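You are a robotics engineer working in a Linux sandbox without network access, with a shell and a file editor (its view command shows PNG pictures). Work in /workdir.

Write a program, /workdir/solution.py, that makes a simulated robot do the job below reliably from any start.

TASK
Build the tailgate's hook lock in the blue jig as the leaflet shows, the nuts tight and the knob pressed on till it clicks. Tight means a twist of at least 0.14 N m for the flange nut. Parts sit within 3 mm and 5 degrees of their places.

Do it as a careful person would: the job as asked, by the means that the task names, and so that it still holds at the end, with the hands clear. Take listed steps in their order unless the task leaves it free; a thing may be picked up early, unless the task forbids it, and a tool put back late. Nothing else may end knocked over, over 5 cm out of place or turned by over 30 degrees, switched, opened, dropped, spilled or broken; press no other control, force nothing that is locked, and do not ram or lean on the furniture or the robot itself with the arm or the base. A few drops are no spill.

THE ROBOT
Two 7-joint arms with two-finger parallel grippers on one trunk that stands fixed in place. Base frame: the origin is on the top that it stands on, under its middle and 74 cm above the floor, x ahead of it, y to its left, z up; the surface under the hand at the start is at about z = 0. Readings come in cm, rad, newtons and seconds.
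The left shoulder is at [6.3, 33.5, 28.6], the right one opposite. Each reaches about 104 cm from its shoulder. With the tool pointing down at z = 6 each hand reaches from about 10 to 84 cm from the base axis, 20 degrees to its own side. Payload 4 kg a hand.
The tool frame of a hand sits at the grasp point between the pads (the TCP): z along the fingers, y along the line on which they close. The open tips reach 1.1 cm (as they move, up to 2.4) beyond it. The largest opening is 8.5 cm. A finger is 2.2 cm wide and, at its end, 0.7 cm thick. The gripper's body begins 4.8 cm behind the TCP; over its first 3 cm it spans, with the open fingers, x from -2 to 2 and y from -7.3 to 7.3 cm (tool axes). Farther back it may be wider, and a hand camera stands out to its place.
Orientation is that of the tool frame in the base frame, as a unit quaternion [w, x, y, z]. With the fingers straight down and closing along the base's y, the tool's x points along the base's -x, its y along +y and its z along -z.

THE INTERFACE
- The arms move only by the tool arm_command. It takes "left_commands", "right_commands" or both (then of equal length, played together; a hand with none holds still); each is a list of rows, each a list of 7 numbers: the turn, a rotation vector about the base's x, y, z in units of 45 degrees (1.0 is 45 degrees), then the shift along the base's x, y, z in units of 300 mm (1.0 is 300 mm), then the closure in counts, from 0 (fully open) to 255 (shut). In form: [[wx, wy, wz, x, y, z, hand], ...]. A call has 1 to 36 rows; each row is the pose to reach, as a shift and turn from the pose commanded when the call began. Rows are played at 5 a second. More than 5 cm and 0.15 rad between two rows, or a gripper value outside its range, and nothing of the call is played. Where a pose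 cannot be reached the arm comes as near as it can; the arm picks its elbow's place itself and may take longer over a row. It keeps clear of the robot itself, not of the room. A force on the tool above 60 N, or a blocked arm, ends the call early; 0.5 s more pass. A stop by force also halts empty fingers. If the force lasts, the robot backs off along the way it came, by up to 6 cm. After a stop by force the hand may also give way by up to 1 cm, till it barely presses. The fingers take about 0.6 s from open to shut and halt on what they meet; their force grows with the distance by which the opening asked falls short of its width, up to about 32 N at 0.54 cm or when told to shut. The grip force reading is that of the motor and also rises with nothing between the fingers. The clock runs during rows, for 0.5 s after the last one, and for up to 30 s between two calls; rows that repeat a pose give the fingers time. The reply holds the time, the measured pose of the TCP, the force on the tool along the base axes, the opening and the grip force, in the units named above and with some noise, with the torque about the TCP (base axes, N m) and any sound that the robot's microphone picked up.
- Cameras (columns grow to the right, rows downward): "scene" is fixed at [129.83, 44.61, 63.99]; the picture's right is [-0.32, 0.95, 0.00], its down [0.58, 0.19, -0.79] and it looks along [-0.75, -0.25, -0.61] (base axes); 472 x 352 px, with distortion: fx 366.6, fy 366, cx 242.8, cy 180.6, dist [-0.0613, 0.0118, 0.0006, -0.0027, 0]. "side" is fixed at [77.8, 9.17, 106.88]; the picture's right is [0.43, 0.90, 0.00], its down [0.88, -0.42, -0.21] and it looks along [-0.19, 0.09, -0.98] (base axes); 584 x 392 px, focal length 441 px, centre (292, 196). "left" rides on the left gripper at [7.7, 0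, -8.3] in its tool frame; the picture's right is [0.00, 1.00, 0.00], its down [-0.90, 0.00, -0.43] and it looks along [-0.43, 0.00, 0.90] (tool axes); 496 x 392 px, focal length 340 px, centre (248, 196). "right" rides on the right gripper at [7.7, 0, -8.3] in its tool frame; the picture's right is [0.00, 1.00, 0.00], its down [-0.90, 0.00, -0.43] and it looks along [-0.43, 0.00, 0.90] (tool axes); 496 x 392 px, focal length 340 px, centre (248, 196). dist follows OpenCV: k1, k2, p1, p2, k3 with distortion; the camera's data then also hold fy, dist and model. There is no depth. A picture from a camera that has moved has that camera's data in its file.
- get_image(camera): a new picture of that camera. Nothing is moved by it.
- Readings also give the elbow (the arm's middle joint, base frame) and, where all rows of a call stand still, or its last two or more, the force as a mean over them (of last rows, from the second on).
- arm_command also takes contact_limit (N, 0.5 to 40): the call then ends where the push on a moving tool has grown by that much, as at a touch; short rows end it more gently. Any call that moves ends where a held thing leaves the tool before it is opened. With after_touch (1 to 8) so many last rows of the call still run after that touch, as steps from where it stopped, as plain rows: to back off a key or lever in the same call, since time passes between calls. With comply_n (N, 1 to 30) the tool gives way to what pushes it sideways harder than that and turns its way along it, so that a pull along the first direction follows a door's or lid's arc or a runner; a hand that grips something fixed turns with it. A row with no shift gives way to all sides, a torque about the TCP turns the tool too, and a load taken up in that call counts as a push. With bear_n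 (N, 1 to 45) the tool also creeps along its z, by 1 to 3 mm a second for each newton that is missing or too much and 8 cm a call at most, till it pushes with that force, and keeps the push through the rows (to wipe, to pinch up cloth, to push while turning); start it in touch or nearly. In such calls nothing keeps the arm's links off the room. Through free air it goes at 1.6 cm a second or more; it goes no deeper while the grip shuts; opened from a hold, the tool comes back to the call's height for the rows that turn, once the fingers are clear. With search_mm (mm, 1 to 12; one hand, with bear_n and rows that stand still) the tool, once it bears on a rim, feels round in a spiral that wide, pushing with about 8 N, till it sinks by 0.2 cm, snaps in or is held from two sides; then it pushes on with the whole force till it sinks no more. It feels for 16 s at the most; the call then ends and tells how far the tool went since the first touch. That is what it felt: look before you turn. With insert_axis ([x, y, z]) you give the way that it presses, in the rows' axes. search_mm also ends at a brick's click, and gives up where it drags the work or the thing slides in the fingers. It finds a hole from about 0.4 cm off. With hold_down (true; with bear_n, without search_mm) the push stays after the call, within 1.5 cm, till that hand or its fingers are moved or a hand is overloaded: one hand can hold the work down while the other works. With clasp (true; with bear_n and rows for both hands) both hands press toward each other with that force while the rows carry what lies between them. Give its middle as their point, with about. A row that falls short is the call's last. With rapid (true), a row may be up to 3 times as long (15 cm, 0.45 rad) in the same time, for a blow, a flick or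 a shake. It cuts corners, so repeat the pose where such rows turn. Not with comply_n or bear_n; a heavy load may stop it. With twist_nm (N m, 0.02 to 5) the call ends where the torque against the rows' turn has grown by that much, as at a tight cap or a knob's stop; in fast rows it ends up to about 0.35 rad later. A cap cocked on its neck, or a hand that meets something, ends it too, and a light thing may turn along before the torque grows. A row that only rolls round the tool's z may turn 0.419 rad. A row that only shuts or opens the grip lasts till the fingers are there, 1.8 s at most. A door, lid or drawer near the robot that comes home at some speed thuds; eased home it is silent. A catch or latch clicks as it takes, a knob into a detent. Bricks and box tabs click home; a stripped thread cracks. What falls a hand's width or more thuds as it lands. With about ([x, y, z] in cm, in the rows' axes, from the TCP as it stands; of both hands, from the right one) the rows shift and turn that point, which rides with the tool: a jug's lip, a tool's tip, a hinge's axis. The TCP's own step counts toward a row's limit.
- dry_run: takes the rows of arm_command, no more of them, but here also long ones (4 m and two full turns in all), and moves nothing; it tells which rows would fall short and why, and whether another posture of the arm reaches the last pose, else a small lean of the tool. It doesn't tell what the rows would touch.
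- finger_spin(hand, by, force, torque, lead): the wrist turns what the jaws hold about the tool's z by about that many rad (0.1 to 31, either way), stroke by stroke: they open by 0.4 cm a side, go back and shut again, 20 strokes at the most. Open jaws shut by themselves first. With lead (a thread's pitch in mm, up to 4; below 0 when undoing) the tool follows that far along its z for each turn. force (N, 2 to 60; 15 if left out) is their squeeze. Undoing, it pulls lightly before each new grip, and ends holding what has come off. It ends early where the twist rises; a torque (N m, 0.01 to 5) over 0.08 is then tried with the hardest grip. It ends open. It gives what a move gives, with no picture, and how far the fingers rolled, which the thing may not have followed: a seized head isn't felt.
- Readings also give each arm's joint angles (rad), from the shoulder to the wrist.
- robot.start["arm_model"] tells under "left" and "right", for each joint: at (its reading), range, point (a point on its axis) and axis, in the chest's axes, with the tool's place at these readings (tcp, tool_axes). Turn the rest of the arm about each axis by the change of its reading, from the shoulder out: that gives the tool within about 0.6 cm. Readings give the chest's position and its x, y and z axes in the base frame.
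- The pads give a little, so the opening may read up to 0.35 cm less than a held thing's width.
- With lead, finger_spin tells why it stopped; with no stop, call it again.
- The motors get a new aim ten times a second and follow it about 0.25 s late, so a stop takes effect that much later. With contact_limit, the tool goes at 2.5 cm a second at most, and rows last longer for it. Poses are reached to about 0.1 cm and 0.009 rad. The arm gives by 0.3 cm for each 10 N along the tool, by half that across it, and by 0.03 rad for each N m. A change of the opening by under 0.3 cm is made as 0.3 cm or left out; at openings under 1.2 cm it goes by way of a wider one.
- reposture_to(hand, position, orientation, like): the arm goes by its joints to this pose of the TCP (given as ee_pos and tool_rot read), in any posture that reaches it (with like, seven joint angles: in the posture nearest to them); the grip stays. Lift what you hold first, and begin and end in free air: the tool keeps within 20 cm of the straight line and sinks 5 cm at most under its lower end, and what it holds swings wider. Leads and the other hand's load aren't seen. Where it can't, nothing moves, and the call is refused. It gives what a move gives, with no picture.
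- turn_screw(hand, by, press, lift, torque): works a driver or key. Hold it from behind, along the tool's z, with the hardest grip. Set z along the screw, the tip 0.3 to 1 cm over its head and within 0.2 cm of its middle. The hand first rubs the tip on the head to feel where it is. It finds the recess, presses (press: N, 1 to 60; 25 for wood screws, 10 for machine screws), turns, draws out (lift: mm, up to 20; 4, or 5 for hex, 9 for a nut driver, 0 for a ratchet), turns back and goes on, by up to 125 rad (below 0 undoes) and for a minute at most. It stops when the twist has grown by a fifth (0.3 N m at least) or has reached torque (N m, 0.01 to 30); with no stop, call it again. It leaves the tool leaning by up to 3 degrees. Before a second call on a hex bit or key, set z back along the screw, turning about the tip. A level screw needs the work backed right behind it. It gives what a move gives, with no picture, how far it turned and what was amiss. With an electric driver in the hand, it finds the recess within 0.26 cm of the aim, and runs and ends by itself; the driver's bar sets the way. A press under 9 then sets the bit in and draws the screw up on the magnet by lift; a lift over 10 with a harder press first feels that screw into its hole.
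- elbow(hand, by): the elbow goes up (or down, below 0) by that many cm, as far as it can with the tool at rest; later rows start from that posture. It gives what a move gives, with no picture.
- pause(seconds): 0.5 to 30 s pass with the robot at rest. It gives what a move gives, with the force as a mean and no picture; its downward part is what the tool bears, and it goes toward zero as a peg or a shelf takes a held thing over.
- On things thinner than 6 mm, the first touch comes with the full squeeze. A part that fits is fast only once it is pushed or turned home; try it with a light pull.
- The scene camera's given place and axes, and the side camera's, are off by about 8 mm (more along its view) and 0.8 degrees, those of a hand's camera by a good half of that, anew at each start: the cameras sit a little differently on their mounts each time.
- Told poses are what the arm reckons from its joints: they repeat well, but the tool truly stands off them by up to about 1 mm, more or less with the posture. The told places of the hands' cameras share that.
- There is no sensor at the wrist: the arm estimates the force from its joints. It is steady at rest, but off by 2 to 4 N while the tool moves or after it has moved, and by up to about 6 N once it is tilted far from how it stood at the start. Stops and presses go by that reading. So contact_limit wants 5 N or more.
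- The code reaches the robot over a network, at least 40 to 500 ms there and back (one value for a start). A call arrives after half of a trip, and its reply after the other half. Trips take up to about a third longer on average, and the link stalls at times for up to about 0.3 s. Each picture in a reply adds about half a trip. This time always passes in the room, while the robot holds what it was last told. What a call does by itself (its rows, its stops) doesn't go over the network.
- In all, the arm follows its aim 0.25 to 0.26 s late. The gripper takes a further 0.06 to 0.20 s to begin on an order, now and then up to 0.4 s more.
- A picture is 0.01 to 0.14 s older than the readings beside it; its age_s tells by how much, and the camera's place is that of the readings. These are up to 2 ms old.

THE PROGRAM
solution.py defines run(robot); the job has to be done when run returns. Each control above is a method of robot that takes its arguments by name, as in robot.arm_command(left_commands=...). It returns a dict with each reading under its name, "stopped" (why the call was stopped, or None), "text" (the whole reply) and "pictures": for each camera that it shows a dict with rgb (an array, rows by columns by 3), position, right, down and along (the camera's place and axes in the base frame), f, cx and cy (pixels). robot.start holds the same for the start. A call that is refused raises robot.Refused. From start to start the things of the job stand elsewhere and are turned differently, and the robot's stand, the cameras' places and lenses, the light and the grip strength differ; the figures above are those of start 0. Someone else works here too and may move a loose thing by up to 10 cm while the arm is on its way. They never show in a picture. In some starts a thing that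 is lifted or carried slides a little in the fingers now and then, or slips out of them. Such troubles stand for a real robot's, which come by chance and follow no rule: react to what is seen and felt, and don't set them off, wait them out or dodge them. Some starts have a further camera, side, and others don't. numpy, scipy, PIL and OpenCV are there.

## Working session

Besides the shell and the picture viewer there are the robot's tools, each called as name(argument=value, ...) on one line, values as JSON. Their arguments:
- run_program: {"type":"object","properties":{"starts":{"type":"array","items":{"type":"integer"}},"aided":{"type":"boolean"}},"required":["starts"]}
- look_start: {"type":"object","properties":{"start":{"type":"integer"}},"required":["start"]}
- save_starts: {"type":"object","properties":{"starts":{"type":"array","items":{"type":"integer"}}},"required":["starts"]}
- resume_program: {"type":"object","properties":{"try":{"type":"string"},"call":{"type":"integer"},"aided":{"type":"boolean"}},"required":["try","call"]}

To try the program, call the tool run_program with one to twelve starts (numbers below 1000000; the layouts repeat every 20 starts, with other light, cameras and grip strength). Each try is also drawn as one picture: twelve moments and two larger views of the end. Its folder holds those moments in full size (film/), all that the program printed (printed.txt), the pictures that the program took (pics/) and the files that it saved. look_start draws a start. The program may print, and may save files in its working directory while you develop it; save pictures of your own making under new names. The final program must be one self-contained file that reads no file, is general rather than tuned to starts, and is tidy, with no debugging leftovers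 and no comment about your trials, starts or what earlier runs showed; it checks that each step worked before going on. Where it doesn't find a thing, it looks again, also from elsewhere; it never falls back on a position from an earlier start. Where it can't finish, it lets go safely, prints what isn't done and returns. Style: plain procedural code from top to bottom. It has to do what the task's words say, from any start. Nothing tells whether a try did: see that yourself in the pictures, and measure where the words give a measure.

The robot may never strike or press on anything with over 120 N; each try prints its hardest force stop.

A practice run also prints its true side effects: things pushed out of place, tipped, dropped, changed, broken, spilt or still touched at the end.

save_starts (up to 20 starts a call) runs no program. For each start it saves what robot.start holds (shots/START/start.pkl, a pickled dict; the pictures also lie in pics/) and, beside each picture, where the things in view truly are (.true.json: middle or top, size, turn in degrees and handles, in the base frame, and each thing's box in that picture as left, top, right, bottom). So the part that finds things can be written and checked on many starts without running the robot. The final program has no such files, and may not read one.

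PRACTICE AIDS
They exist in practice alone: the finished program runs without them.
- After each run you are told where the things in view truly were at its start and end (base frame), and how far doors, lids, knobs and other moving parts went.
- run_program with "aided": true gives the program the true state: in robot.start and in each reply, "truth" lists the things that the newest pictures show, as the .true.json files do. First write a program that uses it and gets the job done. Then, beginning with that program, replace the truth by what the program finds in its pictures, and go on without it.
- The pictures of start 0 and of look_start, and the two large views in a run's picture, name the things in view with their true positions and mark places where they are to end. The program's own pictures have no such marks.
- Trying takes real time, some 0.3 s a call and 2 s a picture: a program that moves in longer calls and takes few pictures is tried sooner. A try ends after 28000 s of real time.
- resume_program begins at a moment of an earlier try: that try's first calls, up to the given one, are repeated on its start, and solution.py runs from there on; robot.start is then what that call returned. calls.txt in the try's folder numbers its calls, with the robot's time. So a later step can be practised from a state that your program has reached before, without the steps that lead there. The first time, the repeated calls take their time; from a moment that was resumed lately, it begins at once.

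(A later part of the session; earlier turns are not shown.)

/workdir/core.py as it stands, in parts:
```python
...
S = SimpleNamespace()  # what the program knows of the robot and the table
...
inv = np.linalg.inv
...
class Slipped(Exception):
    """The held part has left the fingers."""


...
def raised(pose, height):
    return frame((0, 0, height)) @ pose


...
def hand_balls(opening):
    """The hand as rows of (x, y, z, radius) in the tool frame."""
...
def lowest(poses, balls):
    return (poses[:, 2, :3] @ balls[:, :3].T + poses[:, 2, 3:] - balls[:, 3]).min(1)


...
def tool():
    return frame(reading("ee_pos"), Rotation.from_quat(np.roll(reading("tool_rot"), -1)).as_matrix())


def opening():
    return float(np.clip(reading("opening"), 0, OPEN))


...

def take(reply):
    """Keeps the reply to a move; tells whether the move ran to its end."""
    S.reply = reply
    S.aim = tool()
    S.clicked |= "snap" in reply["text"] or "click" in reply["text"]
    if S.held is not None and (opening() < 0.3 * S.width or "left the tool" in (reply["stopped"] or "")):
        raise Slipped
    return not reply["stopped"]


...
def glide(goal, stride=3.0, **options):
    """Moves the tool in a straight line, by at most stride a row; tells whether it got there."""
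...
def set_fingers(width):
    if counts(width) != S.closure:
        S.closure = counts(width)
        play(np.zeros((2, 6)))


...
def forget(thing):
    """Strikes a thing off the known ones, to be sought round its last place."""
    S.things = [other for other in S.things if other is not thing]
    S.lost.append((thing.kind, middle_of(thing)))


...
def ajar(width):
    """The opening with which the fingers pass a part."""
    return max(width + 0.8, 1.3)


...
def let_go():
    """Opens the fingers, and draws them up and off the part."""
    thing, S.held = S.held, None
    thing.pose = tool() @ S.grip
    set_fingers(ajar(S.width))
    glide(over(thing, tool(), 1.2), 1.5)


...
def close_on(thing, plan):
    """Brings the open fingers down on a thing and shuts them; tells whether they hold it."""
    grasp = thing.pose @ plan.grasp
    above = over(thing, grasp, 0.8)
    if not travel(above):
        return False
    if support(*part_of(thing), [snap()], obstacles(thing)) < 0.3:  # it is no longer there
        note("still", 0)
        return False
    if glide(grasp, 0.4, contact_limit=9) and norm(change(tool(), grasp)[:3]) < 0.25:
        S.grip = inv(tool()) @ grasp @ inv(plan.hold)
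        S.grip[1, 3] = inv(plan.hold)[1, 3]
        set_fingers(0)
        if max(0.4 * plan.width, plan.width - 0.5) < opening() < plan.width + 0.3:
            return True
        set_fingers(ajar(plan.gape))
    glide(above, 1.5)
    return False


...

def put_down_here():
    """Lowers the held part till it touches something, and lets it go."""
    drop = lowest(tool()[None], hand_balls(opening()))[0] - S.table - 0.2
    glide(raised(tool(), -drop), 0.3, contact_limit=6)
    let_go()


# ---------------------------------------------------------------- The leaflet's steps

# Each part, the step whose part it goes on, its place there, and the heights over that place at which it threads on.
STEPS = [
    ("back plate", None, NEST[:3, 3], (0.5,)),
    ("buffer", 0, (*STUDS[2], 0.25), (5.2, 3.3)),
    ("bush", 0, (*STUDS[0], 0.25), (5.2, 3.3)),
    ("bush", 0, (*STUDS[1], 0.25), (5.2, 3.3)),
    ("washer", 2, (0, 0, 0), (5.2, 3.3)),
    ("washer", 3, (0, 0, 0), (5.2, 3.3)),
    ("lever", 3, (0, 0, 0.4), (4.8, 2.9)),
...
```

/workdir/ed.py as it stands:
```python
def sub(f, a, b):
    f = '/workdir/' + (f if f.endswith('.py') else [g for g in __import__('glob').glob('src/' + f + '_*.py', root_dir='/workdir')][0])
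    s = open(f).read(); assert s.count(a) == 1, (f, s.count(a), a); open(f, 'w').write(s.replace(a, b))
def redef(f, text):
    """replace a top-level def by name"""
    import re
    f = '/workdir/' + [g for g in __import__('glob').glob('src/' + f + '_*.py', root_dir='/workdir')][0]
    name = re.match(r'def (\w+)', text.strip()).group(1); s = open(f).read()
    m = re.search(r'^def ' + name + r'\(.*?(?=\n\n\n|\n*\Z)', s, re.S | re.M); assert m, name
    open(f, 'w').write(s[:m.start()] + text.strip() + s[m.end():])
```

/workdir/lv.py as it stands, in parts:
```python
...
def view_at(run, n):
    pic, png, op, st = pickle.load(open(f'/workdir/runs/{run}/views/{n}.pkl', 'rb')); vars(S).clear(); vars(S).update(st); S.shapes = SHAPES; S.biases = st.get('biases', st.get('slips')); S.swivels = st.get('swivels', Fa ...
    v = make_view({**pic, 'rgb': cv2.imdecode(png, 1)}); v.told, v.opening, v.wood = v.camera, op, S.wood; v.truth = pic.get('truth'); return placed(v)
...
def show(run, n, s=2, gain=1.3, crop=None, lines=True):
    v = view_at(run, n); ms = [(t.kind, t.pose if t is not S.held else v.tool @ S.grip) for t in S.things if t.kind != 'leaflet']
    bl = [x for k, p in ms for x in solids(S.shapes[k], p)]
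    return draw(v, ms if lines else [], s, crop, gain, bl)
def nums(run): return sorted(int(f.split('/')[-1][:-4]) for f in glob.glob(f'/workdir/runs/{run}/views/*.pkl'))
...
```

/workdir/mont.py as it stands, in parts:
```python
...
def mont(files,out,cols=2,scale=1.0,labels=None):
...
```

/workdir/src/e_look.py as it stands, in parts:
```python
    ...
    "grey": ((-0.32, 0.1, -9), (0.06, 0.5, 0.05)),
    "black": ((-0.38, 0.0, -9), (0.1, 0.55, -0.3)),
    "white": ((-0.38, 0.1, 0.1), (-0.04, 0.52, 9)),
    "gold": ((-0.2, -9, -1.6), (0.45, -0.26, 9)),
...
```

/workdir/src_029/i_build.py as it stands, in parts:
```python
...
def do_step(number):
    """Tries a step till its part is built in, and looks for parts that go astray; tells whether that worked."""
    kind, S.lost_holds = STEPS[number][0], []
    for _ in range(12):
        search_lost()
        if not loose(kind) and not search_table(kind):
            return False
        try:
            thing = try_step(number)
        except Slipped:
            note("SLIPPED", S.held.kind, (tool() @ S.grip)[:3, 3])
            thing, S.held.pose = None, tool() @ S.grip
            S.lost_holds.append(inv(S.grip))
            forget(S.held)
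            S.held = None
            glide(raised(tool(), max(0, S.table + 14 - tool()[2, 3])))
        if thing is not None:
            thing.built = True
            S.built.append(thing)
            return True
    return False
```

```bash
cd /workdir && cat > /tmp/e3.py <<'EOF'
exec(open('/workdir/ed.py').read())
sub('e', '''    "black": ((-0.38, 0.0, -9), (0.1, 0.55, -0.3)),
''', '')
sub('d', '''def take(reply):
''', '''def still_spans(width):
    """Whether the shut fingers stand far enough apart to hold a part of that width."""
    return opening() > max(0.35 * width, width - 0.5)


def take(reply):
''')
sub('d', '''(opening() < 0.3 * S.width or "left the tool" in (reply["stopped"] or ""))''', '''(not still_spans(S.width) or "left the tool" in (reply["stopped"] or ""))''')
sub('h', '''if max(0.4 * plan.width, plan.width - 0.5) < opening() < plan.width + 0.3:''', '''if still_spans(plan.width) and opening() < plan.width + 0.3:''')
redef('h', '''def put_down_here():
    """Lowers the held part till it touches something, and lets it go."""
    sink()
    let_go()


def after_slip():
    """Frees the hand, whose fingers may have shut on a stud or on another bit of the part, and gives the part up."""
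    thing, S.held = S.held, None
    if opening() > 0.15:
        sink()
    thing.pose = tool() @ S.grip
    forget(thing)
    S.lost_holds.append(inv(S.grip))
    set_fingers(ajar(S.width))
    glide(raised(tool(), max(0, S.table + 14 - tool()[2, 3])))
''')
sub('h', '''def put_down_here():
''', '''def sink():
    """Lowers the hand till it or its load touches something."""
    drop = lowest(tool()[None], hand_balls(opening()))[0] - S.table - 0.2
    glide(raised(tool(), -drop), 0.3, contact_limit=6)


def put_down_here():
''')
sub('i', '''            thing, S.held.pose = None, tool() @ S.grip
            S.lost_holds.append(inv(S.grip))
            forget(S.held)
            S.held = None
            glide(raised(tool(), max(0, S.table + 14 - tool()[2, 3])))
        if thing is not None:
''', '''            after_slip()
            continue
        if thing is not None:
''')
sub('a', '"""The held part has left the fingers."""', '"""The held part has left its seat in the fingers."""')
EOF
python /tmp/e3.py && python build.py && python build.py dev.py x_run.py && tail -25 src/i_build.py && python sm.py 029 | grep -E "start(60|63|76|96)" | cut -c1-300; awk '/step 6 lever/{f=1} /step 7 hook/{f=0} f' runs/029_start76/log.txt | grep -E "# (plan|SLIP|down|seat|stuck)" | cut -c1-120
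```

```text
undefined set() long [] lines 1959
    if plan is not None and plan.final and build_in(number, plan):
        return thing
    if S.held is not None and not set_down(goal):
        put_down_here()
    return None


def do_step(number):
    """Tries a step till its part is built in, and looks for parts that go astray; tells whether that worked."""
    kind, S.lost_holds = STEPS[number][0], []
    for _ in range(12):
        search_lost()
        if not loose(kind) and not search_table(kind):
            return False
        try:
            thing = try_step(number)
        except Slipped:
            note("SLIPPED", S.held.kind, (tool() @ S.grip)[:3, 3])
            after_slip()
            continue
        if thing is not None:
            thing.built = True
            S.built.append(thing)
            return True
    return False
029_start60 | The lock is built. / 19 1441.7 61 | plans 21 stuck 7 refused 3 slides 2 | 196[6lever]still=0.00 218[6lever]seat[-0.225, 0.127, 2.906] 541[18knob]seat[0.012, -0.016, -0.273]
029_start63 | The lock is built. / 19 1549.0 85 | plans 23 stuck 11 refused 3 slides 1 | 135[3bush]!left the tool 135[3bush]SLIP[59, -11, 9] 149[3bush]closer(47,-16)->None 155[3bush]closer(60,-10)->0.75 279[7hook]seat[-0.222, 0.064, 2.947] 427[13cover]!left the tool 427[13cover]SLIP[80, -11, 3]
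029_start76 | The lock is built. / 19 1661.0 121 | plans 22 stuck 7 refused 1 slides 1 | 
029_start96 | The lock is built. / 19 1678.1 116 | plans 23 stuck 6 refused 2 slides 2 | 468[16nut]still=0.00
   # plan lever 11.802 False [  1.461 -20.942   3.8  ] -32.0
   # down 0.039 [29.    -6.    -0.061]
   # plan lever 1.586 True [26.189 -7.553  2.579] -0.277
   # stuck 2.968
   # stuck 0.762
   # seat [-0.049  0.031  0.123  0.    -0.002  0.002] [ 0.7 -2.3 -1. ]
```

run_program(starts=[64,58,59,61,62,65,66,67])

```text
start 64: the program ran to its end; ended at 2061 s after 829 calls; force stops 0; side effects: none; picture: runs/030_start64/film.png
truly, at the start (base frame, cm): back plate middle [95.5, 7.2, 2.8], turned 179.0 degrees; lock hook middle [82.8, 19.1, 0.5], turned -11.0 degrees; lock lever middle [83.7, 31.8, 1.4], turned -102.0 degrees; link bar middle [68.5, 0.3, 0.4], turned 12.0 degrees; pivot bush middle [47.3, 26.4, 1.7], turned 135.0 degrees; thrust washer middle [56.2, 31.2, 1.4], turned -177.0 degrees; spacer collar middle [15.0, 34.8, 0.9], turned 32.0 degrees; link pin middle [32.5, 33.0, 3.9], turned 180.0 degrees; pivot bush middle [22.1, 22.0, 1.7], turned 168.0 degrees; thrust washer middle [50.0, 31.5, 1.4], turned 180.0 degrees; spacer collar middle [43.2, 31.7, 0.9], turned -41.0 degrees; link pin middle [27.0, 33.0, 3.9], turned -180.0 degrees; rubber buffer middle [53.1, -0.4, 1.7], turned -53.0 degrees; cover plate middle [22.9, 8.2, 1.2], turned 46.0 degrees; safety pin middle [35.7, 21.2, 0.8], turned -163.0 degrees; flange nut middle [8.6, 12.4, 0.7], turned -146.0 degrees
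truly, at the end (base frame, cm): back plate middle [54.3, 15.9, 3.8], turned 180.0 degrees; lock hook middle [63.1, 16.3, 2.2], turned 178.0 degrees; lock lever middle [47.3, 17.0, 3.1], turned 180.0 degrees; link bar middle [54.0, 19.0, 1.7], turned 119.0 degrees; pivot bush middle [59.3, 15.7, 2.9], turned 9.0 degrees; thrust washer middle [59.3, 15.7, 1.5], turned -88.0 degrees; spacer collar middle [50.9, 15.7, 3.6], turned -91.0 degrees; link pin middle [56.4, 17.4, 2.4], turned -84.0 degrees; pivot bush middle [50.9, 15.7, 3.0], turned 42.0 degrees; thrust washer middle [50.8, 15.6, 1.5], turned 72.0 degrees; spacer collar middle [59.3, 15.7, 3.6], turned 140.0 degrees; link pin middle [51.7, 18.9, 2.7], turned 145.0 degrees; rubber buffer middle [55.0, 13.1, 3.0], turned -42.0 degrees; cover plate middle [53.7, 16.2, 5.8], turned 180.0 degrees; safety pin middle [47.8, 15.8, 4.0], turned 117.0 degrees; flange nut middle [59.3, 15.7, 5.6], turned -168.0 degrees
The lock is built.
19 2060.9 227

start 58: the program ran to its end; ended at 1736 s after 587 calls; force stops 0; side effects: none; picture: runs/030_start58/film.png
truly, at the start (base frame, cm): back plate middle [78.1, 8.4, 2.8], turned -173.0 degrees; lock hook middle [73.5, 21.0, 0.5], turned -176.0 degrees; lock lever middle [83.3, 31.9, 1.4], turned -155.0 degrees; link bar middle [71.0, 35.3, 0.4], turned -138.0 degrees; pivot bush middle [57.4, 24.5, 1.7], turned 156.0 degrees; thrust washer middle [51.0, 31.5, 1.4], turned 180.0 degrees; spacer collar middle [39.9, 25.7, 0.9], turned 143.0 degrees; link pin middle [27.5, 33.0, 3.9], turned 180.0 degrees; pivot bush middle [25.2, 23.1, 1.7], turned 89.0 degrees; thrust washer middle [45.0, 31.5, 1.4], turned 180.0 degrees; spacer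 collar middle [9.9, 10.3, 0.9], turned -38.0 degrees; link pin middle [22.0, 33.0, 3.9], turned -180.0 degrees; rubber buffer middle [15.5, 23.6, 1.7], turned -122.0 degrees; cover plate middle [22.9, 11.9, 1.2], turned -4.0 degrees; safety pin middle [1.2, 9.4, 0.8], turned -112.0 degrees; flange nut middle [5.9, 25.6, 0.7], turned -80.0 degrees
truly, at the end (base frame, cm): back plate middle [49.2, 15.9, 3.8], turned 180.0 degrees; lock hook middle [57.9, 16.4, 2.2], turned -180.0 degrees; lock lever middle [42.2, 17.0, 3.1], turned -179.0 degrees; link bar middle [49.9, 18.9, 3.1], turned 180.0 degrees; pivot bush middle [54.2, 15.6, 3.0], turned -92.0 degrees; thrust washer middle [54.2, 15.6, 1.5], turned -34.0 degrees; spacer collar middle [54.2, 15.7, 3.6], turned -34.0 degrees; link pin middle [53.3, 18.9, 3.1], turned 146.0 degrees; pivot bush middle [45.8, 15.7, 3.0], turned 112.0 degrees; thrust washer middle [45.8, 15.7, 1.5], turned 179.0 degrees; spacer collar middle [45.7, 15.8, 3.6], turned 54.0 degrees; link pin middle [46.6, 18.9, 3.1], turned 56.0 degrees; rubber buffer middle [50.0, 13.1, 3.0], turned -167.0 degrees; cover plate middle [48.7, 16.1, 5.8], turned 179.0 degrees; safety pin middle [42.7, 15.7, 4.0], turned 109.0 degrees; flange nut middle [50.0, 13.1, 5.6], turned -107.0 degrees
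The lock is built.
19 1735.6 95

start 59: the program ran to its end; ended at 1675 s after 580 calls; force stops 0; side effects: none; picture: runs/030_start59/film.png
truly, at the start (base frame, cm): back plate middle [79.6, 7.9, 2.8], turned -98.0 degrees; lock hook middle [69.5, 29.3, 0.5], turned 24.0 degrees; lock lever middle [87.7, 23.7, 1.4], turned -45.0 degrees; link bar middle [84.8, 34.4, 0.4], turned 11.0 degrees; pivot bush middle [60.2, 27.5, 1.7], turned -150.0 degrees; thrust washer middle [51.0, 31.5, 1.4], turned 180.0 degrees; spacer collar middle [20.3, 20.5, 0.9], turned 165.0 degrees; link pin middle [27.5, 33.0, 3.9], turned 180.0 degrees; pivot bush middle [46.6, 36.5, 1.7], turned 60.0 degrees; thrust washer middle [44.5, 31.3, 1.4], turned -178.0 degrees; spacer collar middle [50.5, 24.0, 0.9], turned 96.0 degrees; link pin middle [22.0, 33.0, 3.9], turned -180.0 degrees; rubber buffer middle [30.9, 15.4, 1.7], turned 44.0 degrees; cover plate middle [19.6, 4.8, 1.2], turned -82.0 degrees; safety pin middle [36.2, 28.7, 0.8], turned -55.0 degrees; flange nut middle [26.1, 25.8, 0.7], turned 90.0 degrees
truly, at the end (base frame, cm): back plate middle [49.1, 15.8, 3.8], turned 180.0 degrees; lock hook middle [57.9, 16.4, 2.2], turned -180.0 degrees; lock lever middle [42.2, 17.0, 3.1], turned 180.0 degrees; link bar middle [49.9, 18.9, 3.1], turned 0.0 degrees; pivot bush middle [54.1, 15.6, 2.9], turned 29.0 degrees; thrust washer middle [54.1, 15.6, 1.5], turned -122.0 degrees; spacer collar middle [45.7, 15.7, 3.6], turned -79.0 degrees; link pin middle [46.5, 18.9, 3.1], turned 34.0 degrees; pivot bush middle [45.7, 15.7, 3.0], turned -91.0 degrees; thrust washer middle [45.7, 15.7, 1.5], turned -63.0 degrees; spacer collar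 middle [54.1, 15.7, 3.6], turned 75.0 degrees; rubber buffer middle [49.9, 13.1, 3.0], turned -129.0 degrees; cover plate middle [48.7, 16.1, 5.8], turned 179.0 degrees; safety pin middle [42.7, 15.7, 4.0], turned 164.0 degrees; flange nut middle [45.7, 15.7, 5.6], turned -46.0 degrees; flange nut middle [54.1, 15.7, 5.6], turned -47.0 degrees
The lock is built.
19 1675.2 81

start 61: the program ran to its end; ended at 1829 s after 667 calls; force stops 0; side effects: none; picture: runs/030_start61/film.png
truly, at the start (base frame, cm): back plate middle [19.9, -9.0, 2.8], turned 29.0 degrees; lock hook middle [32.2, -31.9, 0.5], turned 155.0 degrees; lock lever middle [18.0, -25.6, 1.4], turned -81.0 degrees; link bar middle [63.6, -38.4, 0.4], turned -8.0 degrees; pivot bush middle [62.3, -3.7, 1.7], turned 140.0 degrees; thrust washer middle [49.0, -31.5, 1.4], turned 0.0 degrees; spacer collar middle [60.4, -29.1, 0.9], turned -56.0 degrees; link pin middle [72.5, -33.0, 3.9], turned 0.0 degrees; pivot bush middle [61.4, -33.5, 1.7], turned 107.0 degrees; thrust washer middle [54.5, -31.1, 1.4], turned -2.0 degrees; spacer collar middle [100.1, -24.7, 0.9], turned -17.0 degrees; link pin middle [78.0, -33.0, 3.9], turned 0.0 degrees; rubber buffer middle [32.7, -19.9, 1.7], turned -72.0 degrees; cover plate middle [77.5, -11.9, 1.2], turned -166.0 degrees; safety pin middle [92.5, -26.3, 0.8], turned 89.0 degrees; flange nut middle [65.7, -27.1, 0.7], turned 72.0 degrees
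truly, at the end (base frame, cm): back plate middle [50.7, -15.9, 3.8], turned 0.0 degrees; lock hook middle [42.0, -16.5, 2.2], turned 0.0 degrees; lock lever middle [57.7, -17.0, 3.1], turned 0.0 degrees; link bar middle [50.0, -18.9, 3.1], turned -1.0 degrees; pivot bush middle [54.1, -15.7, 3.0], turned 180.0 degrees; thrust washer middle [54.2, -15.7, 1.5], turned -128.0 degrees; spacer collar middle [45.8, -15.7, 3.6], turned -177.0 degrees; link pin middle [53.3, -19.0, 3.1], turned 163.0 degrees; pivot bush middle [45.7, -15.7, 3.0], turned 9.0 degrees; thrust washer middle [45.7, -15.7, 1.5], turned -16.0 degrees; spacer collar middle [54.2, -15.7, 3.6], turned 74.0 degrees; link pin middle [46.6, -18.9, 3.1], turned -29.0 degrees; rubber buffer middle [49.9, -13.2, 3.0], turned -137.0 degrees; cover plate middle [51.2, -16.1, 5.8], turned 0.0 degrees; safety pin middle [57.2, -15.7, 4.0], turned 99.0 degrees; flange nut middle [45.7, -15.7, 5.6], turned 135.0 degrees
The lock is built.
19 1829.1 125

start 62: the program ran to its end; ended at 1478 s after 592 calls; force stops 0; side effects: none; picture: runs/030_start62/film.png
truly, at the start (base frame, cm): back plate middle [85.1, 2.5, 2.8], turned -151.0 degrees; lock hook middle [82.9, 18.8, 0.5], turned 174.0 degrees; lock lever middle [92.1, 32.6, 1.4], turned -56.0 degrees; link bar middle [60.6, 30.5, 0.4], turned 91.0 degrees; pivot bush middle [11.9, 3.8, 1.7], turned -165.0 degrees; thrust washer middle [50.8, 31.0, 1.4], turned 179.0 degrees; spacer collar middle [4.9, 7.0, 0.9], turned -35.0 degrees; pivot bush middle [33.9, 11.7, 1.7], turned 45.0 degrees; thrust washer middle [44.8, 31.1, 1.4], turned -180.0 degrees; spacer collar middle [24.0, 0.0, 0.9], turned -143.0 degrees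; rubber buffer middle [6.9, 23.5, 1.7], turned 135.0 degrees; cover plate middle [22.2, 8.2, 1.2], turned 178.0 degrees; safety pin middle [27.1, 18.5, 0.8], turned -120.0 degrees; flange nut middle [34.5, 1.4, 0.7], turned 105.0 degrees; flange nut middle [33.9, 26.2, 0.7], turned 171.0 degrees; flange nut middle [47.2, 3.8, 0.7], turned -83.0 degrees
truly, at the end (base frame, cm): back plate middle [49.2, 15.8, 3.8], turned 180.0 degrees; lock hook middle [57.9, 16.5, 2.2], turned 180.0 degrees; lock lever middle [42.2, 17.0, 3.1], turned 179.0 degrees; link bar middle [50.0, 18.9, 3.1], turned -179.0 degrees; pivot bush middle [45.8, 15.7, 3.0], turned -62.0 degrees; thrust washer middle [54.1, 15.7, 1.5], turned -60.0 degrees; spacer collar middle [45.7, 15.7, 3.6], turned -33.0 degrees; pivot bush middle [54.2, 15.7, 3.0], turned 58.0 degrees; thrust washer middle [45.7, 15.7, 1.5], turned 60.0 degrees; spacer collar middle [54.2, 15.7, 3.6], turned -55.0 degrees; rubber buffer middle [50.0, 13.1, 3.0], turned 127.0 degrees; cover plate middle [48.7, 16.2, 5.8], turned 180.0 degrees; safety pin middle [42.7, 15.8, 4.0], turned -51.0 degrees; flange nut middle [45.8, 15.7, 5.6], turned -46.0 degrees; flange nut middle [49.9, 13.1, 5.6], turned 13.0 degrees; flange nut middle [54.2, 15.7, 5.6], turned 13.0 degrees
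The lock is built.
19 1478.0 87

start 65: the program ran to its end; ended at 1493 s after 580 calls; force stops 0; side effects: none; picture: runs/030_start65/film.png
truly, at the start (base frame, cm): back plate middle [81.6, 1.7, 2.8], turned -159.0 degrees; lock hook middle [77.2, 22.8, 0.5], turned -112.0 degrees; lock lever middle [90.3, 29.5, 1.4], turned 68.0 degrees; link bar middle [59.1, 34.5, 0.4], turned -123.0 degrees; pivot bush middle [22.0, 9.5, 1.7], turned -169.0 degrees; thrust washer middle [51.0, 31.5, 1.4], turned 180.0 degrees; spacer collar middle [40.6, 27.3, 0.9], turned 178.0 degrees; link pin middle [27.5, 33.0, 3.9], turned 180.0 degrees; pivot bush middle [33.2, 27.5, 1.7], turned 134.0 degrees; thrust washer middle [45.2, 31.4, 1.4], turned 172.0 degrees; spacer collar middle [36.6, 31.9, 0.9], turned -14.0 degrees; link pin middle [22.0, 33.0, 3.9], turned -180.0 degrees; rubber buffer middle [46.4, 37.3, 1.7], turned -114.0 degrees; cover plate middle [16.1, -4.4, 1.2], turned -160.0 degrees; safety pin middle [15.0, 12.9, 0.8], turned 139.0 degrees; flange nut middle [19.2, 27.3, 0.7], turned -141.0 degrees
truly, at the end (base frame, cm): back plate middle [49.2, 15.9, 3.8], turned 180.0 degrees; lock hook middle [58.0, 16.4, 2.2], turned 180.0 degrees; lock lever middle [42.2, 17.1, 3.1], turned 179.0 degrees; link bar middle [50.0, 18.9, 3.1], turned 179.0 degrees; pivot bush middle [54.2, 15.6, 2.9], turned -163.0 degrees; thrust washer middle [54.2, 15.7, 1.5], turned -121.0 degrees; spacer collar middle [54.2, 15.7, 3.6], turned -4.0 degrees; link pin middle [53.4, 18.8, 3.1], turned 110.0 degrees; pivot bush middle [45.8, 15.7, 3.0], turned 102.0 degrees; thrust washer middle [45.7, 15.7, 1.5], turned -107.0 degrees;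 spacer collar middle [45.8, 15.8, 3.6], turned 139.0 degrees; rubber buffer middle [49.9, 13.1, 3.0], turned -158.0 degrees; cover plate middle [48.6, 16.1, 5.8], turned 179.0 degrees; safety pin middle [42.6, 15.8, 4.0], turned 122.0 degrees; flange nut middle [50.0, 13.1, 5.6], turned 70.0 degrees; flange nut middle [45.8, 15.7, 5.6], turned -167.0 degrees
The lock is built.
19 1493.3 70

start 66: the program ran to its end; ended at 1444 s after 546 calls; force stops 0; side effects: none; picture: runs/030_start66/film.png
truly, at the start (base frame, cm): back plate middle [91.1, -1.7, 2.8], turned 71.0 degrees; lock hook middle [81.0, 28.3, 0.5], turned 168.0 degrees; lock lever middle [75.5, 13.5, 1.4], turned -21.0 degrees; link bar middle [60.7, 28.5, 0.4], turned 63.0 degrees; pivot bush middle [36.0, 23.5, 1.7], turned 37.0 degrees; thrust washer middle [51.1, 31.0, 1.4], turned 174.0 degrees; spacer collar middle [18.2, 25.3, 0.9], turned 16.0 degrees; link pin middle [27.5, 33.0, 3.9], turned 180.0 degrees; pivot bush middle [28.1, 17.3, 1.7], turned -103.0 degrees; thrust washer middle [45.4, 31.3, 1.4], turned -180.0 degrees; spacer collar middle [6.8, 20.5, 0.9], turned -25.0 degrees; link pin middle [22.0, 33.0, 3.9], turned -180.0 degrees; rubber buffer middle [69.7, 35.3, 1.7], turned -134.0 degrees; cover plate middle [20.2, -5.7, 1.2], turned 72.0 degrees; safety pin middle [33.7, 13.3, 1.3], turned -79.0 degrees; flange nut middle [50.8, 26.3, 0.7], turned -29.0 degrees
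truly, at the end (base frame, cm): back plate middle [49.2, 15.9, 3.8], turned 180.0 degrees; lock hook middle [57.9, 16.5, 2.2], turned 180.0 degrees; lock lever middle [42.3, 17.0, 3.1], turned -180.0 degrees; link bar middle [50.0, 19.0, 3.1], turned -179.0 degrees; pivot bush middle [54.2, 15.7, 2.9], turned -168.0 degrees; thrust washer middle [54.2, 15.8, 1.5], turned -52.0 degrees; spacer collar middle [54.2, 15.8, 3.6], turned -31.0 degrees; pivot bush middle [45.8, 15.7, 3.0], turned -27.0 degrees; thrust washer middle [45.8, 15.8, 1.5], turned 30.0 degrees; spacer collar middle [45.8, 15.7, 3.6], turned 126.0 degrees; rubber buffer middle [50.0, 13.1, 3.0], turned 72.0 degrees; cover plate middle [48.7, 16.2, 5.8], turned 180.0 degrees; safety pin middle [42.7, 15.8, 4.0], turned -21.0 degrees; flange nut middle [54.2, 15.7, 5.6], turned -167.0 degrees; flange nut middle [50.0, 13.1, 5.6], turned -168.0 degrees; flange nut middle [45.8, 15.8, 5.6], turned -107.0 degrees
The lock is built.
19 1444.2 66

start 67: the program ran to its end; ended at 1618 s after 563 calls; force stops 0; side effects: none; picture: runs/030_start67/film.png
truly, at the start (base frame, cm): back plate middle [90.3, 2.8, 2.8], turned -160.0 degrees; lock hook middle [76.4, 18.7, 0.5], turned 155.0 degrees; lock lever middle [77.7, 31.8, 1.4], turned 25.0 degrees; link bar middle [37.3, 30.2, 0.4], turned -85.0 degrees; pivot bush middle [29.8, 38.1, 1.7], turned -168.0 degrees; thrust washer middle [51.4, 32.1, 1.4], turned 179.0 degrees; spacer collar middle [27.7, 28.7, 0.9], turned -99.0 degrees; link pin middle [27.5, 33.0, 3.9], turned 180.0 degrees; pivot bush middle [15.3, 24.9, 1.7], turned -45.0 degrees; thrust washer middle [45.0, 31.5, 1.4], turned 180.0 degrees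; spacer collar middle [47.4, 25.2, 0.9], turned -105.0 degrees; link pin middle [22.0, 33.0, 3.9], turned -180.0 degrees; rubber buffer middle [53.0, 5.1, 1.7], turned -72.0 degrees; cover plate middle [22.6, 9.3, 1.2], turned 180.0 degrees; safety pin middle [26.9, 21.9, 0.8], turned 154.0 degrees; flange nut middle [18.9, -3.0, 0.7], turned 174.0 degrees
truly, at the end (base frame, cm): back plate middle [49.1, 15.9, 3.8], turned 179.0 degrees; lock hook middle [57.9, 16.4, 2.2], turned 179.0 degrees; lock lever middle [42.3, 17.1, 3.1], turned 180.0 degrees; link bar middle [50.0, 19.0, 3.1], turned 179.0 degrees; pivot bush middle [54.1, 15.7, 2.9], turned 109.0 degrees; thrust washer middle [54.2, 15.7, 1.5], turned -27.0 degrees; spacer collar middle [45.8, 15.8, 3.6], turned 66.0 degrees; link pin middle [46.6, 19.0, 3.1], turned 55.0 degrees; pivot bush middle [45.8, 15.8, 3.0], turned 83.0 degrees; thrust washer middle [45.8, 15.7, 1.5], turned 44.0 degrees; spacer collar middle [54.2, 15.7, 3.6], turned -61.0 degrees; link pin middle [53.4, 18.9, 3.1], turned 168.0 degrees; rubber buffer middle [50.0, 13.1, 3.0], turned 180.0 degrees; cover plate middle [48.7, 16.2, 5.8], turned 179.0 degrees; safety pin middle [42.7, 15.7, 4.0], turned 123.0 degrees; flange nut middle [54.1, 15.7, 5.6], turned -167.0 degrees
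The lock is built.
19 1617.7 70
```

```bash
cd /workdir && awk '/step 7 hook/{f=1} /step 13 cover/{f=0} f' runs/030_start64/log.txt | grep -E "CHECKPOINT|# (seat|stuck|plan|SLIP|settle|down|closer|still)|left the tool|REFUSED" | cut -c1-200; tail -22 runs/030_start64/log.txt | grep settle | cut -c1-60
```

```text
CHECKPOINT 300 step 7 hook
   # plan hook 8.619 False [82.374 21.549  2.943] 16.0
   # down 0.058 [50.    -0.     0.015]
   # plan hook 3.161 True [54.058  0.736  2.618] -0.009
   # stuck 2.936
   # seat [ 0.112  0.08   0.081  0.012 -0.001 -0.016] [-0.9  0.3 -1.8]
   # settle hook 0.917 [ 0.052  0.058  0.     0.     0.    -0.014]
CHECKPOINT 344 step 8 link bar
   # plan link bar 0.695 True [68.636  0.357  2.628] 0.0
   # seat [ 0.049 -0.053  0.042 -0.003  0.002  0.005] [0.1 0.6 2.1]
   # settle link bar 0.959 [-0.074 -0.045  0.     0.     0.     0.005]
CHECKPOINT 368 step 9 link pin
   # plan link pin 0.616 True [32.419 32.993  6.927] 0.0
   # stuck 1.753
   # stuck 0.852
   # seat [ 0.226 -0.093  0.009 -0.002 -0.002  0.002] [-1.2 -0.4  0.4]
   # settle link pin 0.841 [ 0.183 -0.073 -0.     0.     0.    -0.   ]
CHECKPOINT 393 step 10 link pin
   # plan link pin 1.635 True [27.088 32.987  7.173] -8.0
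   # stuck 1.938
   # stuck 0.928
   # seat [-0.188  0.664  0.307  0.015  0.008  0.019] [-0.2  1.2 -0.4]
   # closer link pin 0.627 [51.283 19.306  3.776] [(np.float64(0.51), array([52.376, 20.123,  4.086]), array([-0.818, -0.575, -0.   ]))]
   # closer link pin 0.596 [52.549 12.67   4.525] [(np.float64(0.53), array([51.684, 15.389,  3.704]), array([-0.,  0.,  1.])), (np.float64(0.51), array([52.376, 20.123,  4.086]), array([-0.818, -0.57
   # closer link pin 0.531 [57.392 12.565  4.367] [(np.float64(0.58), array([51.529, 19.063,  2.684]), array([ 0., -0.,  1.])), (np.float64(0.53), array([51.684, 15.389,  3.704]), array([-0.,  0.,  1.
   # closer link pin 0.451 [29.206 13.464  1.696] [(np.float64(0.72), array([36.258, 18.194,  1.009]), array([-0.231,  0.951,  0.205])), (np.float64(0.58), array([51.529, 19.063,  2.684]), array([ 0.,
   # closer link pin 0.654 [51.826 15.391  3.77 ] [(np.float64(0.49), array([58.479, 15.046,  4.175]), array([0.251, 0.187, 0.95 ]))]
   # closer link pin 0.648 [48.816 17.866  2.995] [(np.float64(0.45), array([54.05 , 12.541,  5.478]), array([ 0.999, -0.053, -0.   ])), (np.float64(0.49), array([58.479, 15.046,  4.175]), array([0.25
   # closer link pin 0.619 [51.691 19.443  4.102] [(np.float64(0.47), array([52.308, 19.517,  3.938]), array([-0.939, -0.344, -0.   ])), (np.float64(0.45), array([54.05 , 12.541,  5.478]), array([ 0.9
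   # closer link pin 0.562 [35.251 20.545  1.58 ] [(np.float64(0.61), array([51.258, 19.352,  2.083]), array([ 0.213, -0.13 ,  0.968])), (np.float64(0.47), array([52.308, 19.517,  3.938]), array([-0.9
   # closer link pin 0.822 [51.375 19.248  3.589] [(np.float64(0.72), array([52.484, 19.846,  3.286]), array([-0.849, -0.447,  0.281]))]
   # closer link pin 0.456 [51.714 17.047  6.08 ] [(np.float64(0.75), array([52.522, 19.87 ,  3.269]), array([-0.86 , -0.446,  0.248])), (np.float64(0.72), array([52.484, 19.846,  3.286]), array([-0.8
   # plan link pin 5.757 True [49.206 18.968  5.582] 47.144
531 reposture_to REFUSED it found no way there; nothing moved [50.584 20.215 15.48 ] [ 0.173  0.406  0.     1.942 -0.295  0.579 -2.298] [1.007, 0.672, 0.126, 2.4, -1.264, -0.983, -0.546]
   # stuck 0.851
   # seat [-0.138  0.203 -0.429 -0.003 -0.006 -0.013] [-1.1 -0.2  0.3]
   # settle link pin 0.33 [ 0.008  0.048 -0.    -0.     0.    -0.   ]
   # settle link pin 0.644 [-0.023  0.142 -0.    -0.    -0.    -0.   ]
CHECKPOINT 548 step 11 collar
   # plan collar 0.52 True [43.189 31.737  2.689] 0.0
   # seat [-0.029 -0.009  0.038  0.003  0.001  0.002] [ 0.3 -0.1  1.1]
   # settle collar 0.939 [-0.054  0.111  0.    -0.    -0.     0.001]
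CHECKPOINT 570 step 12 collar
   # plan collar 4.032 True [15.389 34.736  3.244] -32.0
   # seat [ 0.    -0.007  0.027 -0.006  0.001  0.003] [-0.5  0.8  0.2]
   # settle collar 0.944 [ 0.115  0.056  0.     0.    -0.     0.003]
   # settle knob 0.894 [ 0.058 -0.058  0.     0.     0.    -
   # settle back plate 0.857 [-0.027  0.021  0.     0.     0
   # settle hook 0.74 [-0.134 -0.018  0.    -0.    -0.    -0
   # settle cover plate 0.79 [ 0.013 -0.001  0.     0.     0
   # settle nut 0.847 [-0.071  0.011  0.     0.     0.     0
   # settle nut 0.704 [ 0.015 -0.009  0.    -0.    -0.    -0
   # settle nut 0.808 [ 0.02  -0.013  0.    -0.     0.     0
   # settle safety pin 0.715 [ 0.045  0.015  0.    -0.     0
   # settle knob 0.655 [-0.     0.016  0.    -0.    -0.    -
```

```bash
cd /workdir && awk '/step 9 link pin/{f=1} /# closer link pin 0.627/{f=0} f' runs/030_start64/log.txt | grep -E "# (seat|stuck|lock|grip|settle)|contact_limit': 6|bear_n|'contact_limit': 9.5|g=1[0-9][0-9]  ->" | tail -42 | sed 's/arm_co //; s/d=\[0. 0. 0.\] w=\[0. 0. 0.\]//; s/the left tool went since the first touch//' | cut -c1-290; python - <<'EOF'
exec(open('/workdir/lv.py').read().split("if __name__")[0])
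run='030_start64'; ns=[n for n in nums(run) if 384<=n<=428]; print(ns)
EOF
```

```text
   # stuck 1.753
387 t=730.8 2r  g=254 {'bear_n': 9, 'search_mm': 2, 'insert_axis': [0, 0, -1]} -> [58.31, 19.34, 6.85] F [0.5, 1.1, 0.8] T [-0.31, -0.05, -0.03] op 1.6 28.5 stopped in row 2: it sank and bears again, or is held from two sides | : [-0.07, -0.16, -0.81]
388 t=732.7 9r d=[ 0.011  0.026 -0.923] w=[-0.006  0.002 -0.002] g=254 {'contact_limit': 6} -> [58.36, 19.34, 6.83] F [1.0, 1.2, -0.2] T [-0.26, -0.01, -0.01] op 1.6 29.0 stopped in row 6: TOUCH | 
   # stuck 0.852
389 t=739.0 2r  g=254 {'bear_n': 9, 'search_mm': 2, 'insert_axis': [0, 0, -1]} -> [58.51, 19.32, 5.94] F [-1.2, -0.4, 0.4] T [0.1, -0.41, 0.01] op 1.56 28.6 stopped in row 2: it sank and bears again, or is held from two sides | : [0.15, -0.01, -0.86]
   # grip link pin 0.843 [ 0.    -0.     0.046 -0.    -0.     0.   ] 1.56
   # seat [ 0.226 -0.093  0.009 -0.002 -0.002  0.002] [-1.2 -0.4  0.4]
391 t=740.8 2r  g=183  -> [58.51, 19.35, 5.88] F [-0.2, -0.1, -0.6] T [0.04, -0.29, 0.03] op 2.48 0.1  | 
392 t=741.8 2r d=[0.    0.021 2.098] w=[0. 0. 0.] g=183  -> [58.54, 19.32, 8.04] F [-0.2, -0.1, -2.1] T [-0.04, -0.28, 0.01] op 2.48 0.1  | 
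   # lock [-0.003  0.004 -0.025  0.     0.    -0.   ]
   # lock [-0.007  0.004  0.     0.    -0.     0.001]
   # settle link pin 0.841 [ 0.183 -0.073 -0.     0.     0.    -0.   ]
396 t=750.5 7r d=[-0.158  0.323  0.001] w=[-0.002  0.005  0.784] g=183  -> [27.25, 33.25, 13.7] F [1.6, 0.8, -1.2] T [-0.08, 0.12, -0.11] op 2.48 0.0  | 
398 t=753.1 6r d=[-0.156 -0.286 -4.867] w=[ 0.001 -0.001 -0.68 ] g=183  -> [27.09, 32.98, 8.77] F [0.0, 0.0, -1.1] T [0.01, -0.04, 0.12] op 2.48 0.0  | 
   # grip link pin 0.824 [-0.279  0.011 -0.001 -0.     0.    -0.   ] 1.6
403 t=759.1 9r d=[-0.015 -0.02   4.074] w=[-0.002 -0.001  0.002] g=254 {'contact_limit': 9.5} -> [27.04, 32.97, 11.26] F [1.0, 0.6, -3.6] T [0.0, -0.03, -0.04] op 1.6 29.0  | 
   # grip link pin 0.763 [ 0.004 -0.017 -0.019 -0.    -0.     0.   ] 1.6
   # grip link pin 0.785 [ 0.005 -0.011  0.001 -0.    -0.     0.   ] 1.6
   # lock [ 0.121 -0.042  0.088  0.     0.     0.002]
   # lock [ 0.006 -0.006  0.     0.    -0.    -0.   ]
   # grip link pin 0.785 [ 0.003  0.015  0.023  0.    -0.    -0.   ] 1.6
   # lock [0.006 0.002 0.004 0.    0.    0.001]
   # lock [ 0.001 -0.006  0.    -0.     0.    -0.001]
410 t=771.2 24r d=[ 0.005  0.005 -2.558] w=[-0. -0. -0.] g=254 {'contact_limit': 6} -> [51.72, 19.29, 8.05] F [0.0, 0.2, 1.1] T [-0.02, -0.11, 0.15] op 1.6 28.8 stopped in row 7: TOUCH | 
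   # stuck 1.938
411 t=777.1 2r  g=254 {'bear_n': 9, 'search_mm': 2, 'insert_axis': [0, 0, -1]} -> [51.32, 19.46, 7.04] F [-1.1, 1.7, 0.5] T [-0.17, -0.29, 0.12] op 1.6 28.8 stopped in row 2: it sank and bears again, or is held from two sides | : [-0.45, 0.14, -0.92]
412 t=778.8 10r d=[ 0.003  0.013 -0.978] w=[-0.003  0.001  0.006] g=254 {'contact_limit': 6} -> [51.34, 19.45, 7.04] F [0.3, 1.2, 0.0] T [-0.11, -0.19, 0.15] op 1.6 29.0 stopped in row 5: TOUCH | 
   # stuck 0.928
413 t=794.5 2r  g=254 {'bear_n': 9, 'search_mm': 2, 'insert_axis': [0, 0, -1]} -> [51.57, 19.85, 6.17] F [-0.2, 1.2, -0.4] T [0.1, -0.13, 0.05] op 1.56 28.9 stopped in row 2: it sank and bears again, or is held from two sides | : [0.22, 0.4, -0.89]
   # grip link pin 0.822 [-0.     0.005  0.249 -0.    -0.    -0.   ] 1.56
   # seat [-0.188  0.664  0.307  0.015  0.008  0.019] [-0.2  1.2 -0.4]
415 t=797.2 9r d=[ 0.14 -0.62  2.47] w=[-0.013 -0.007 -0.019] g=254 {'contact_limit': 9.5} -> [51.72, 19.16, 8.65] F [0.8, 1.0, -3.8] T [-0.04, -0.02, -0.01] op 1.56 29.0  | 
   # grip link pin 0.588 [ 0.003  0.007  0.072 -0.    -0.    -0.   ] 1.56
   # lock [ 0.012 -0.032 -0.002  0.     0.     0.   ]
   # lock [ 0.003 -0.008 -0.    -0.    -0.     0.   ]
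   # grip link pin 0.585 [ 0.753  0.021 -0.073  0.    -0.277 -0.   ] 1.56
   # lock [ 0.006  0.03  -0.002 -0.     0.    -0.001]
   # lock [ 0.004 -0.002  0.    -0.    -0.    -0.001]
420 t=805.0 19r d=[-0.039  0.059 -5.455] w=[-0.002 -0.004  0.001] g=254 {'contact_limit': 6} -> [51.79, 19.21, 6.8] F [0.1, 0.8, 0.1] T [0.03, -0.12, 0.04] op 1.56 28.5 stopped in row 8: TOUCH | 
421 t=806.3 2r  g=183  -> [51.79, 19.22, 6.79] F [0.4, 0.5, -1.2] T [0.03, -0.17, 0.04] op 2.48 0.0  | 
422 t=807.5 2r d=[0.    0.007 2.433] w=[0. 0. 0.] g=183  -> [51.71, 19.22, 9.21] F [-0.3, -0.2, -2.4] T [0.11, -0.33, -0.03] op 2.48 0.2  | 
425 t=821.3 3r d=[-6.691  1.962 -1.011] w=[ 0.003 -0.001 -0.001] g=183  -> [46.68, 18.63, 12.29] F [1.3, 0.6, -0.7] T [-0.05, 0.02, 0.06] op 2.48 0.1  | 
[384, 390, 393, 395, 397, 399, 402, 404, 406, 408, 414, 417, 419, 424, 426]
```

```bash
cd /workdir && python - <<'EOF'
exec(open('/workdir/lv.py').read().split("if __name__")[0])
run='030_start64'; ns=[393,402,408,414,417,419,424,426]; ims=[]
for n in ns:
    v=view_at(run,n); c=v.tool@S.grip; c=c[:3,3]+(0,0,1) if S.held is not None else (np.array([58.4,19,3]) if n==393 else np.array([52,19,3]))
    ims.append(show(run,n,2,1.6,(c,85)))
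mont(ims,'/workdir/v/a.png',4,1,[str(n) for n in ns])
EOF
grep -E "^(39[4-9]|40[0-2]) |review|plan link pin 1.635" runs/030_start64/log.txt | grep -B6 -A4 "plan link pin 1.635" | grep -v image | cut -c1-170
```

```text
396 t=750.5 arm_co 7r d=[-0.158  0.323  0.001] w=[-0.002  0.005  0.784] g=183  -> [27.25, 33.25, 13.7] F [1.6, 0.8, -1.2] T [-0.08, 0.12, -0.11] op 2.48 0.0  | 
   # review pin block 0.846 [26.736 32.979  0.245] False
   # review collar 0.951 [14.999 34.771  0.161] False
   # review knob 0.97 [28.502 20.552  0.199] False
   # review link pin 0.861 [26.948 32.988  2.751] True
   # plan link pin 1.635 True [27.088 32.987  7.173] -8.0
398 t=753.1 arm_co 6r d=[-0.156 -0.286 -4.867] w=[ 0.001 -0.001 -0.68 ] g=183  -> [27.09, 32.98, 8.77] F [0.0, 0.0, -1.1] T [0.01, -0.04, 0.12] op 2.48 0.0  | 
400 t=755.0 arm_co 5r d=[-0.     0.002 -1.612] w=[-0.    -0.003 -0.   ] g=183 {'contact_limit': 9} -> [27.03, 32.96, 7.11] F [0.6, 0.6, -2.3] T [-0.07, -0.05, 0.05] op 2.
401 t=756.4 arm_co 2r d=[0. 0. 0.] w=[0. 0. 0.] g=254  -> [27.05, 32.95, 7.26] F [1.1, 0.6, -2.4] T [-0.05, 0.1, 0.02] op 1.6 28.7  | 
```

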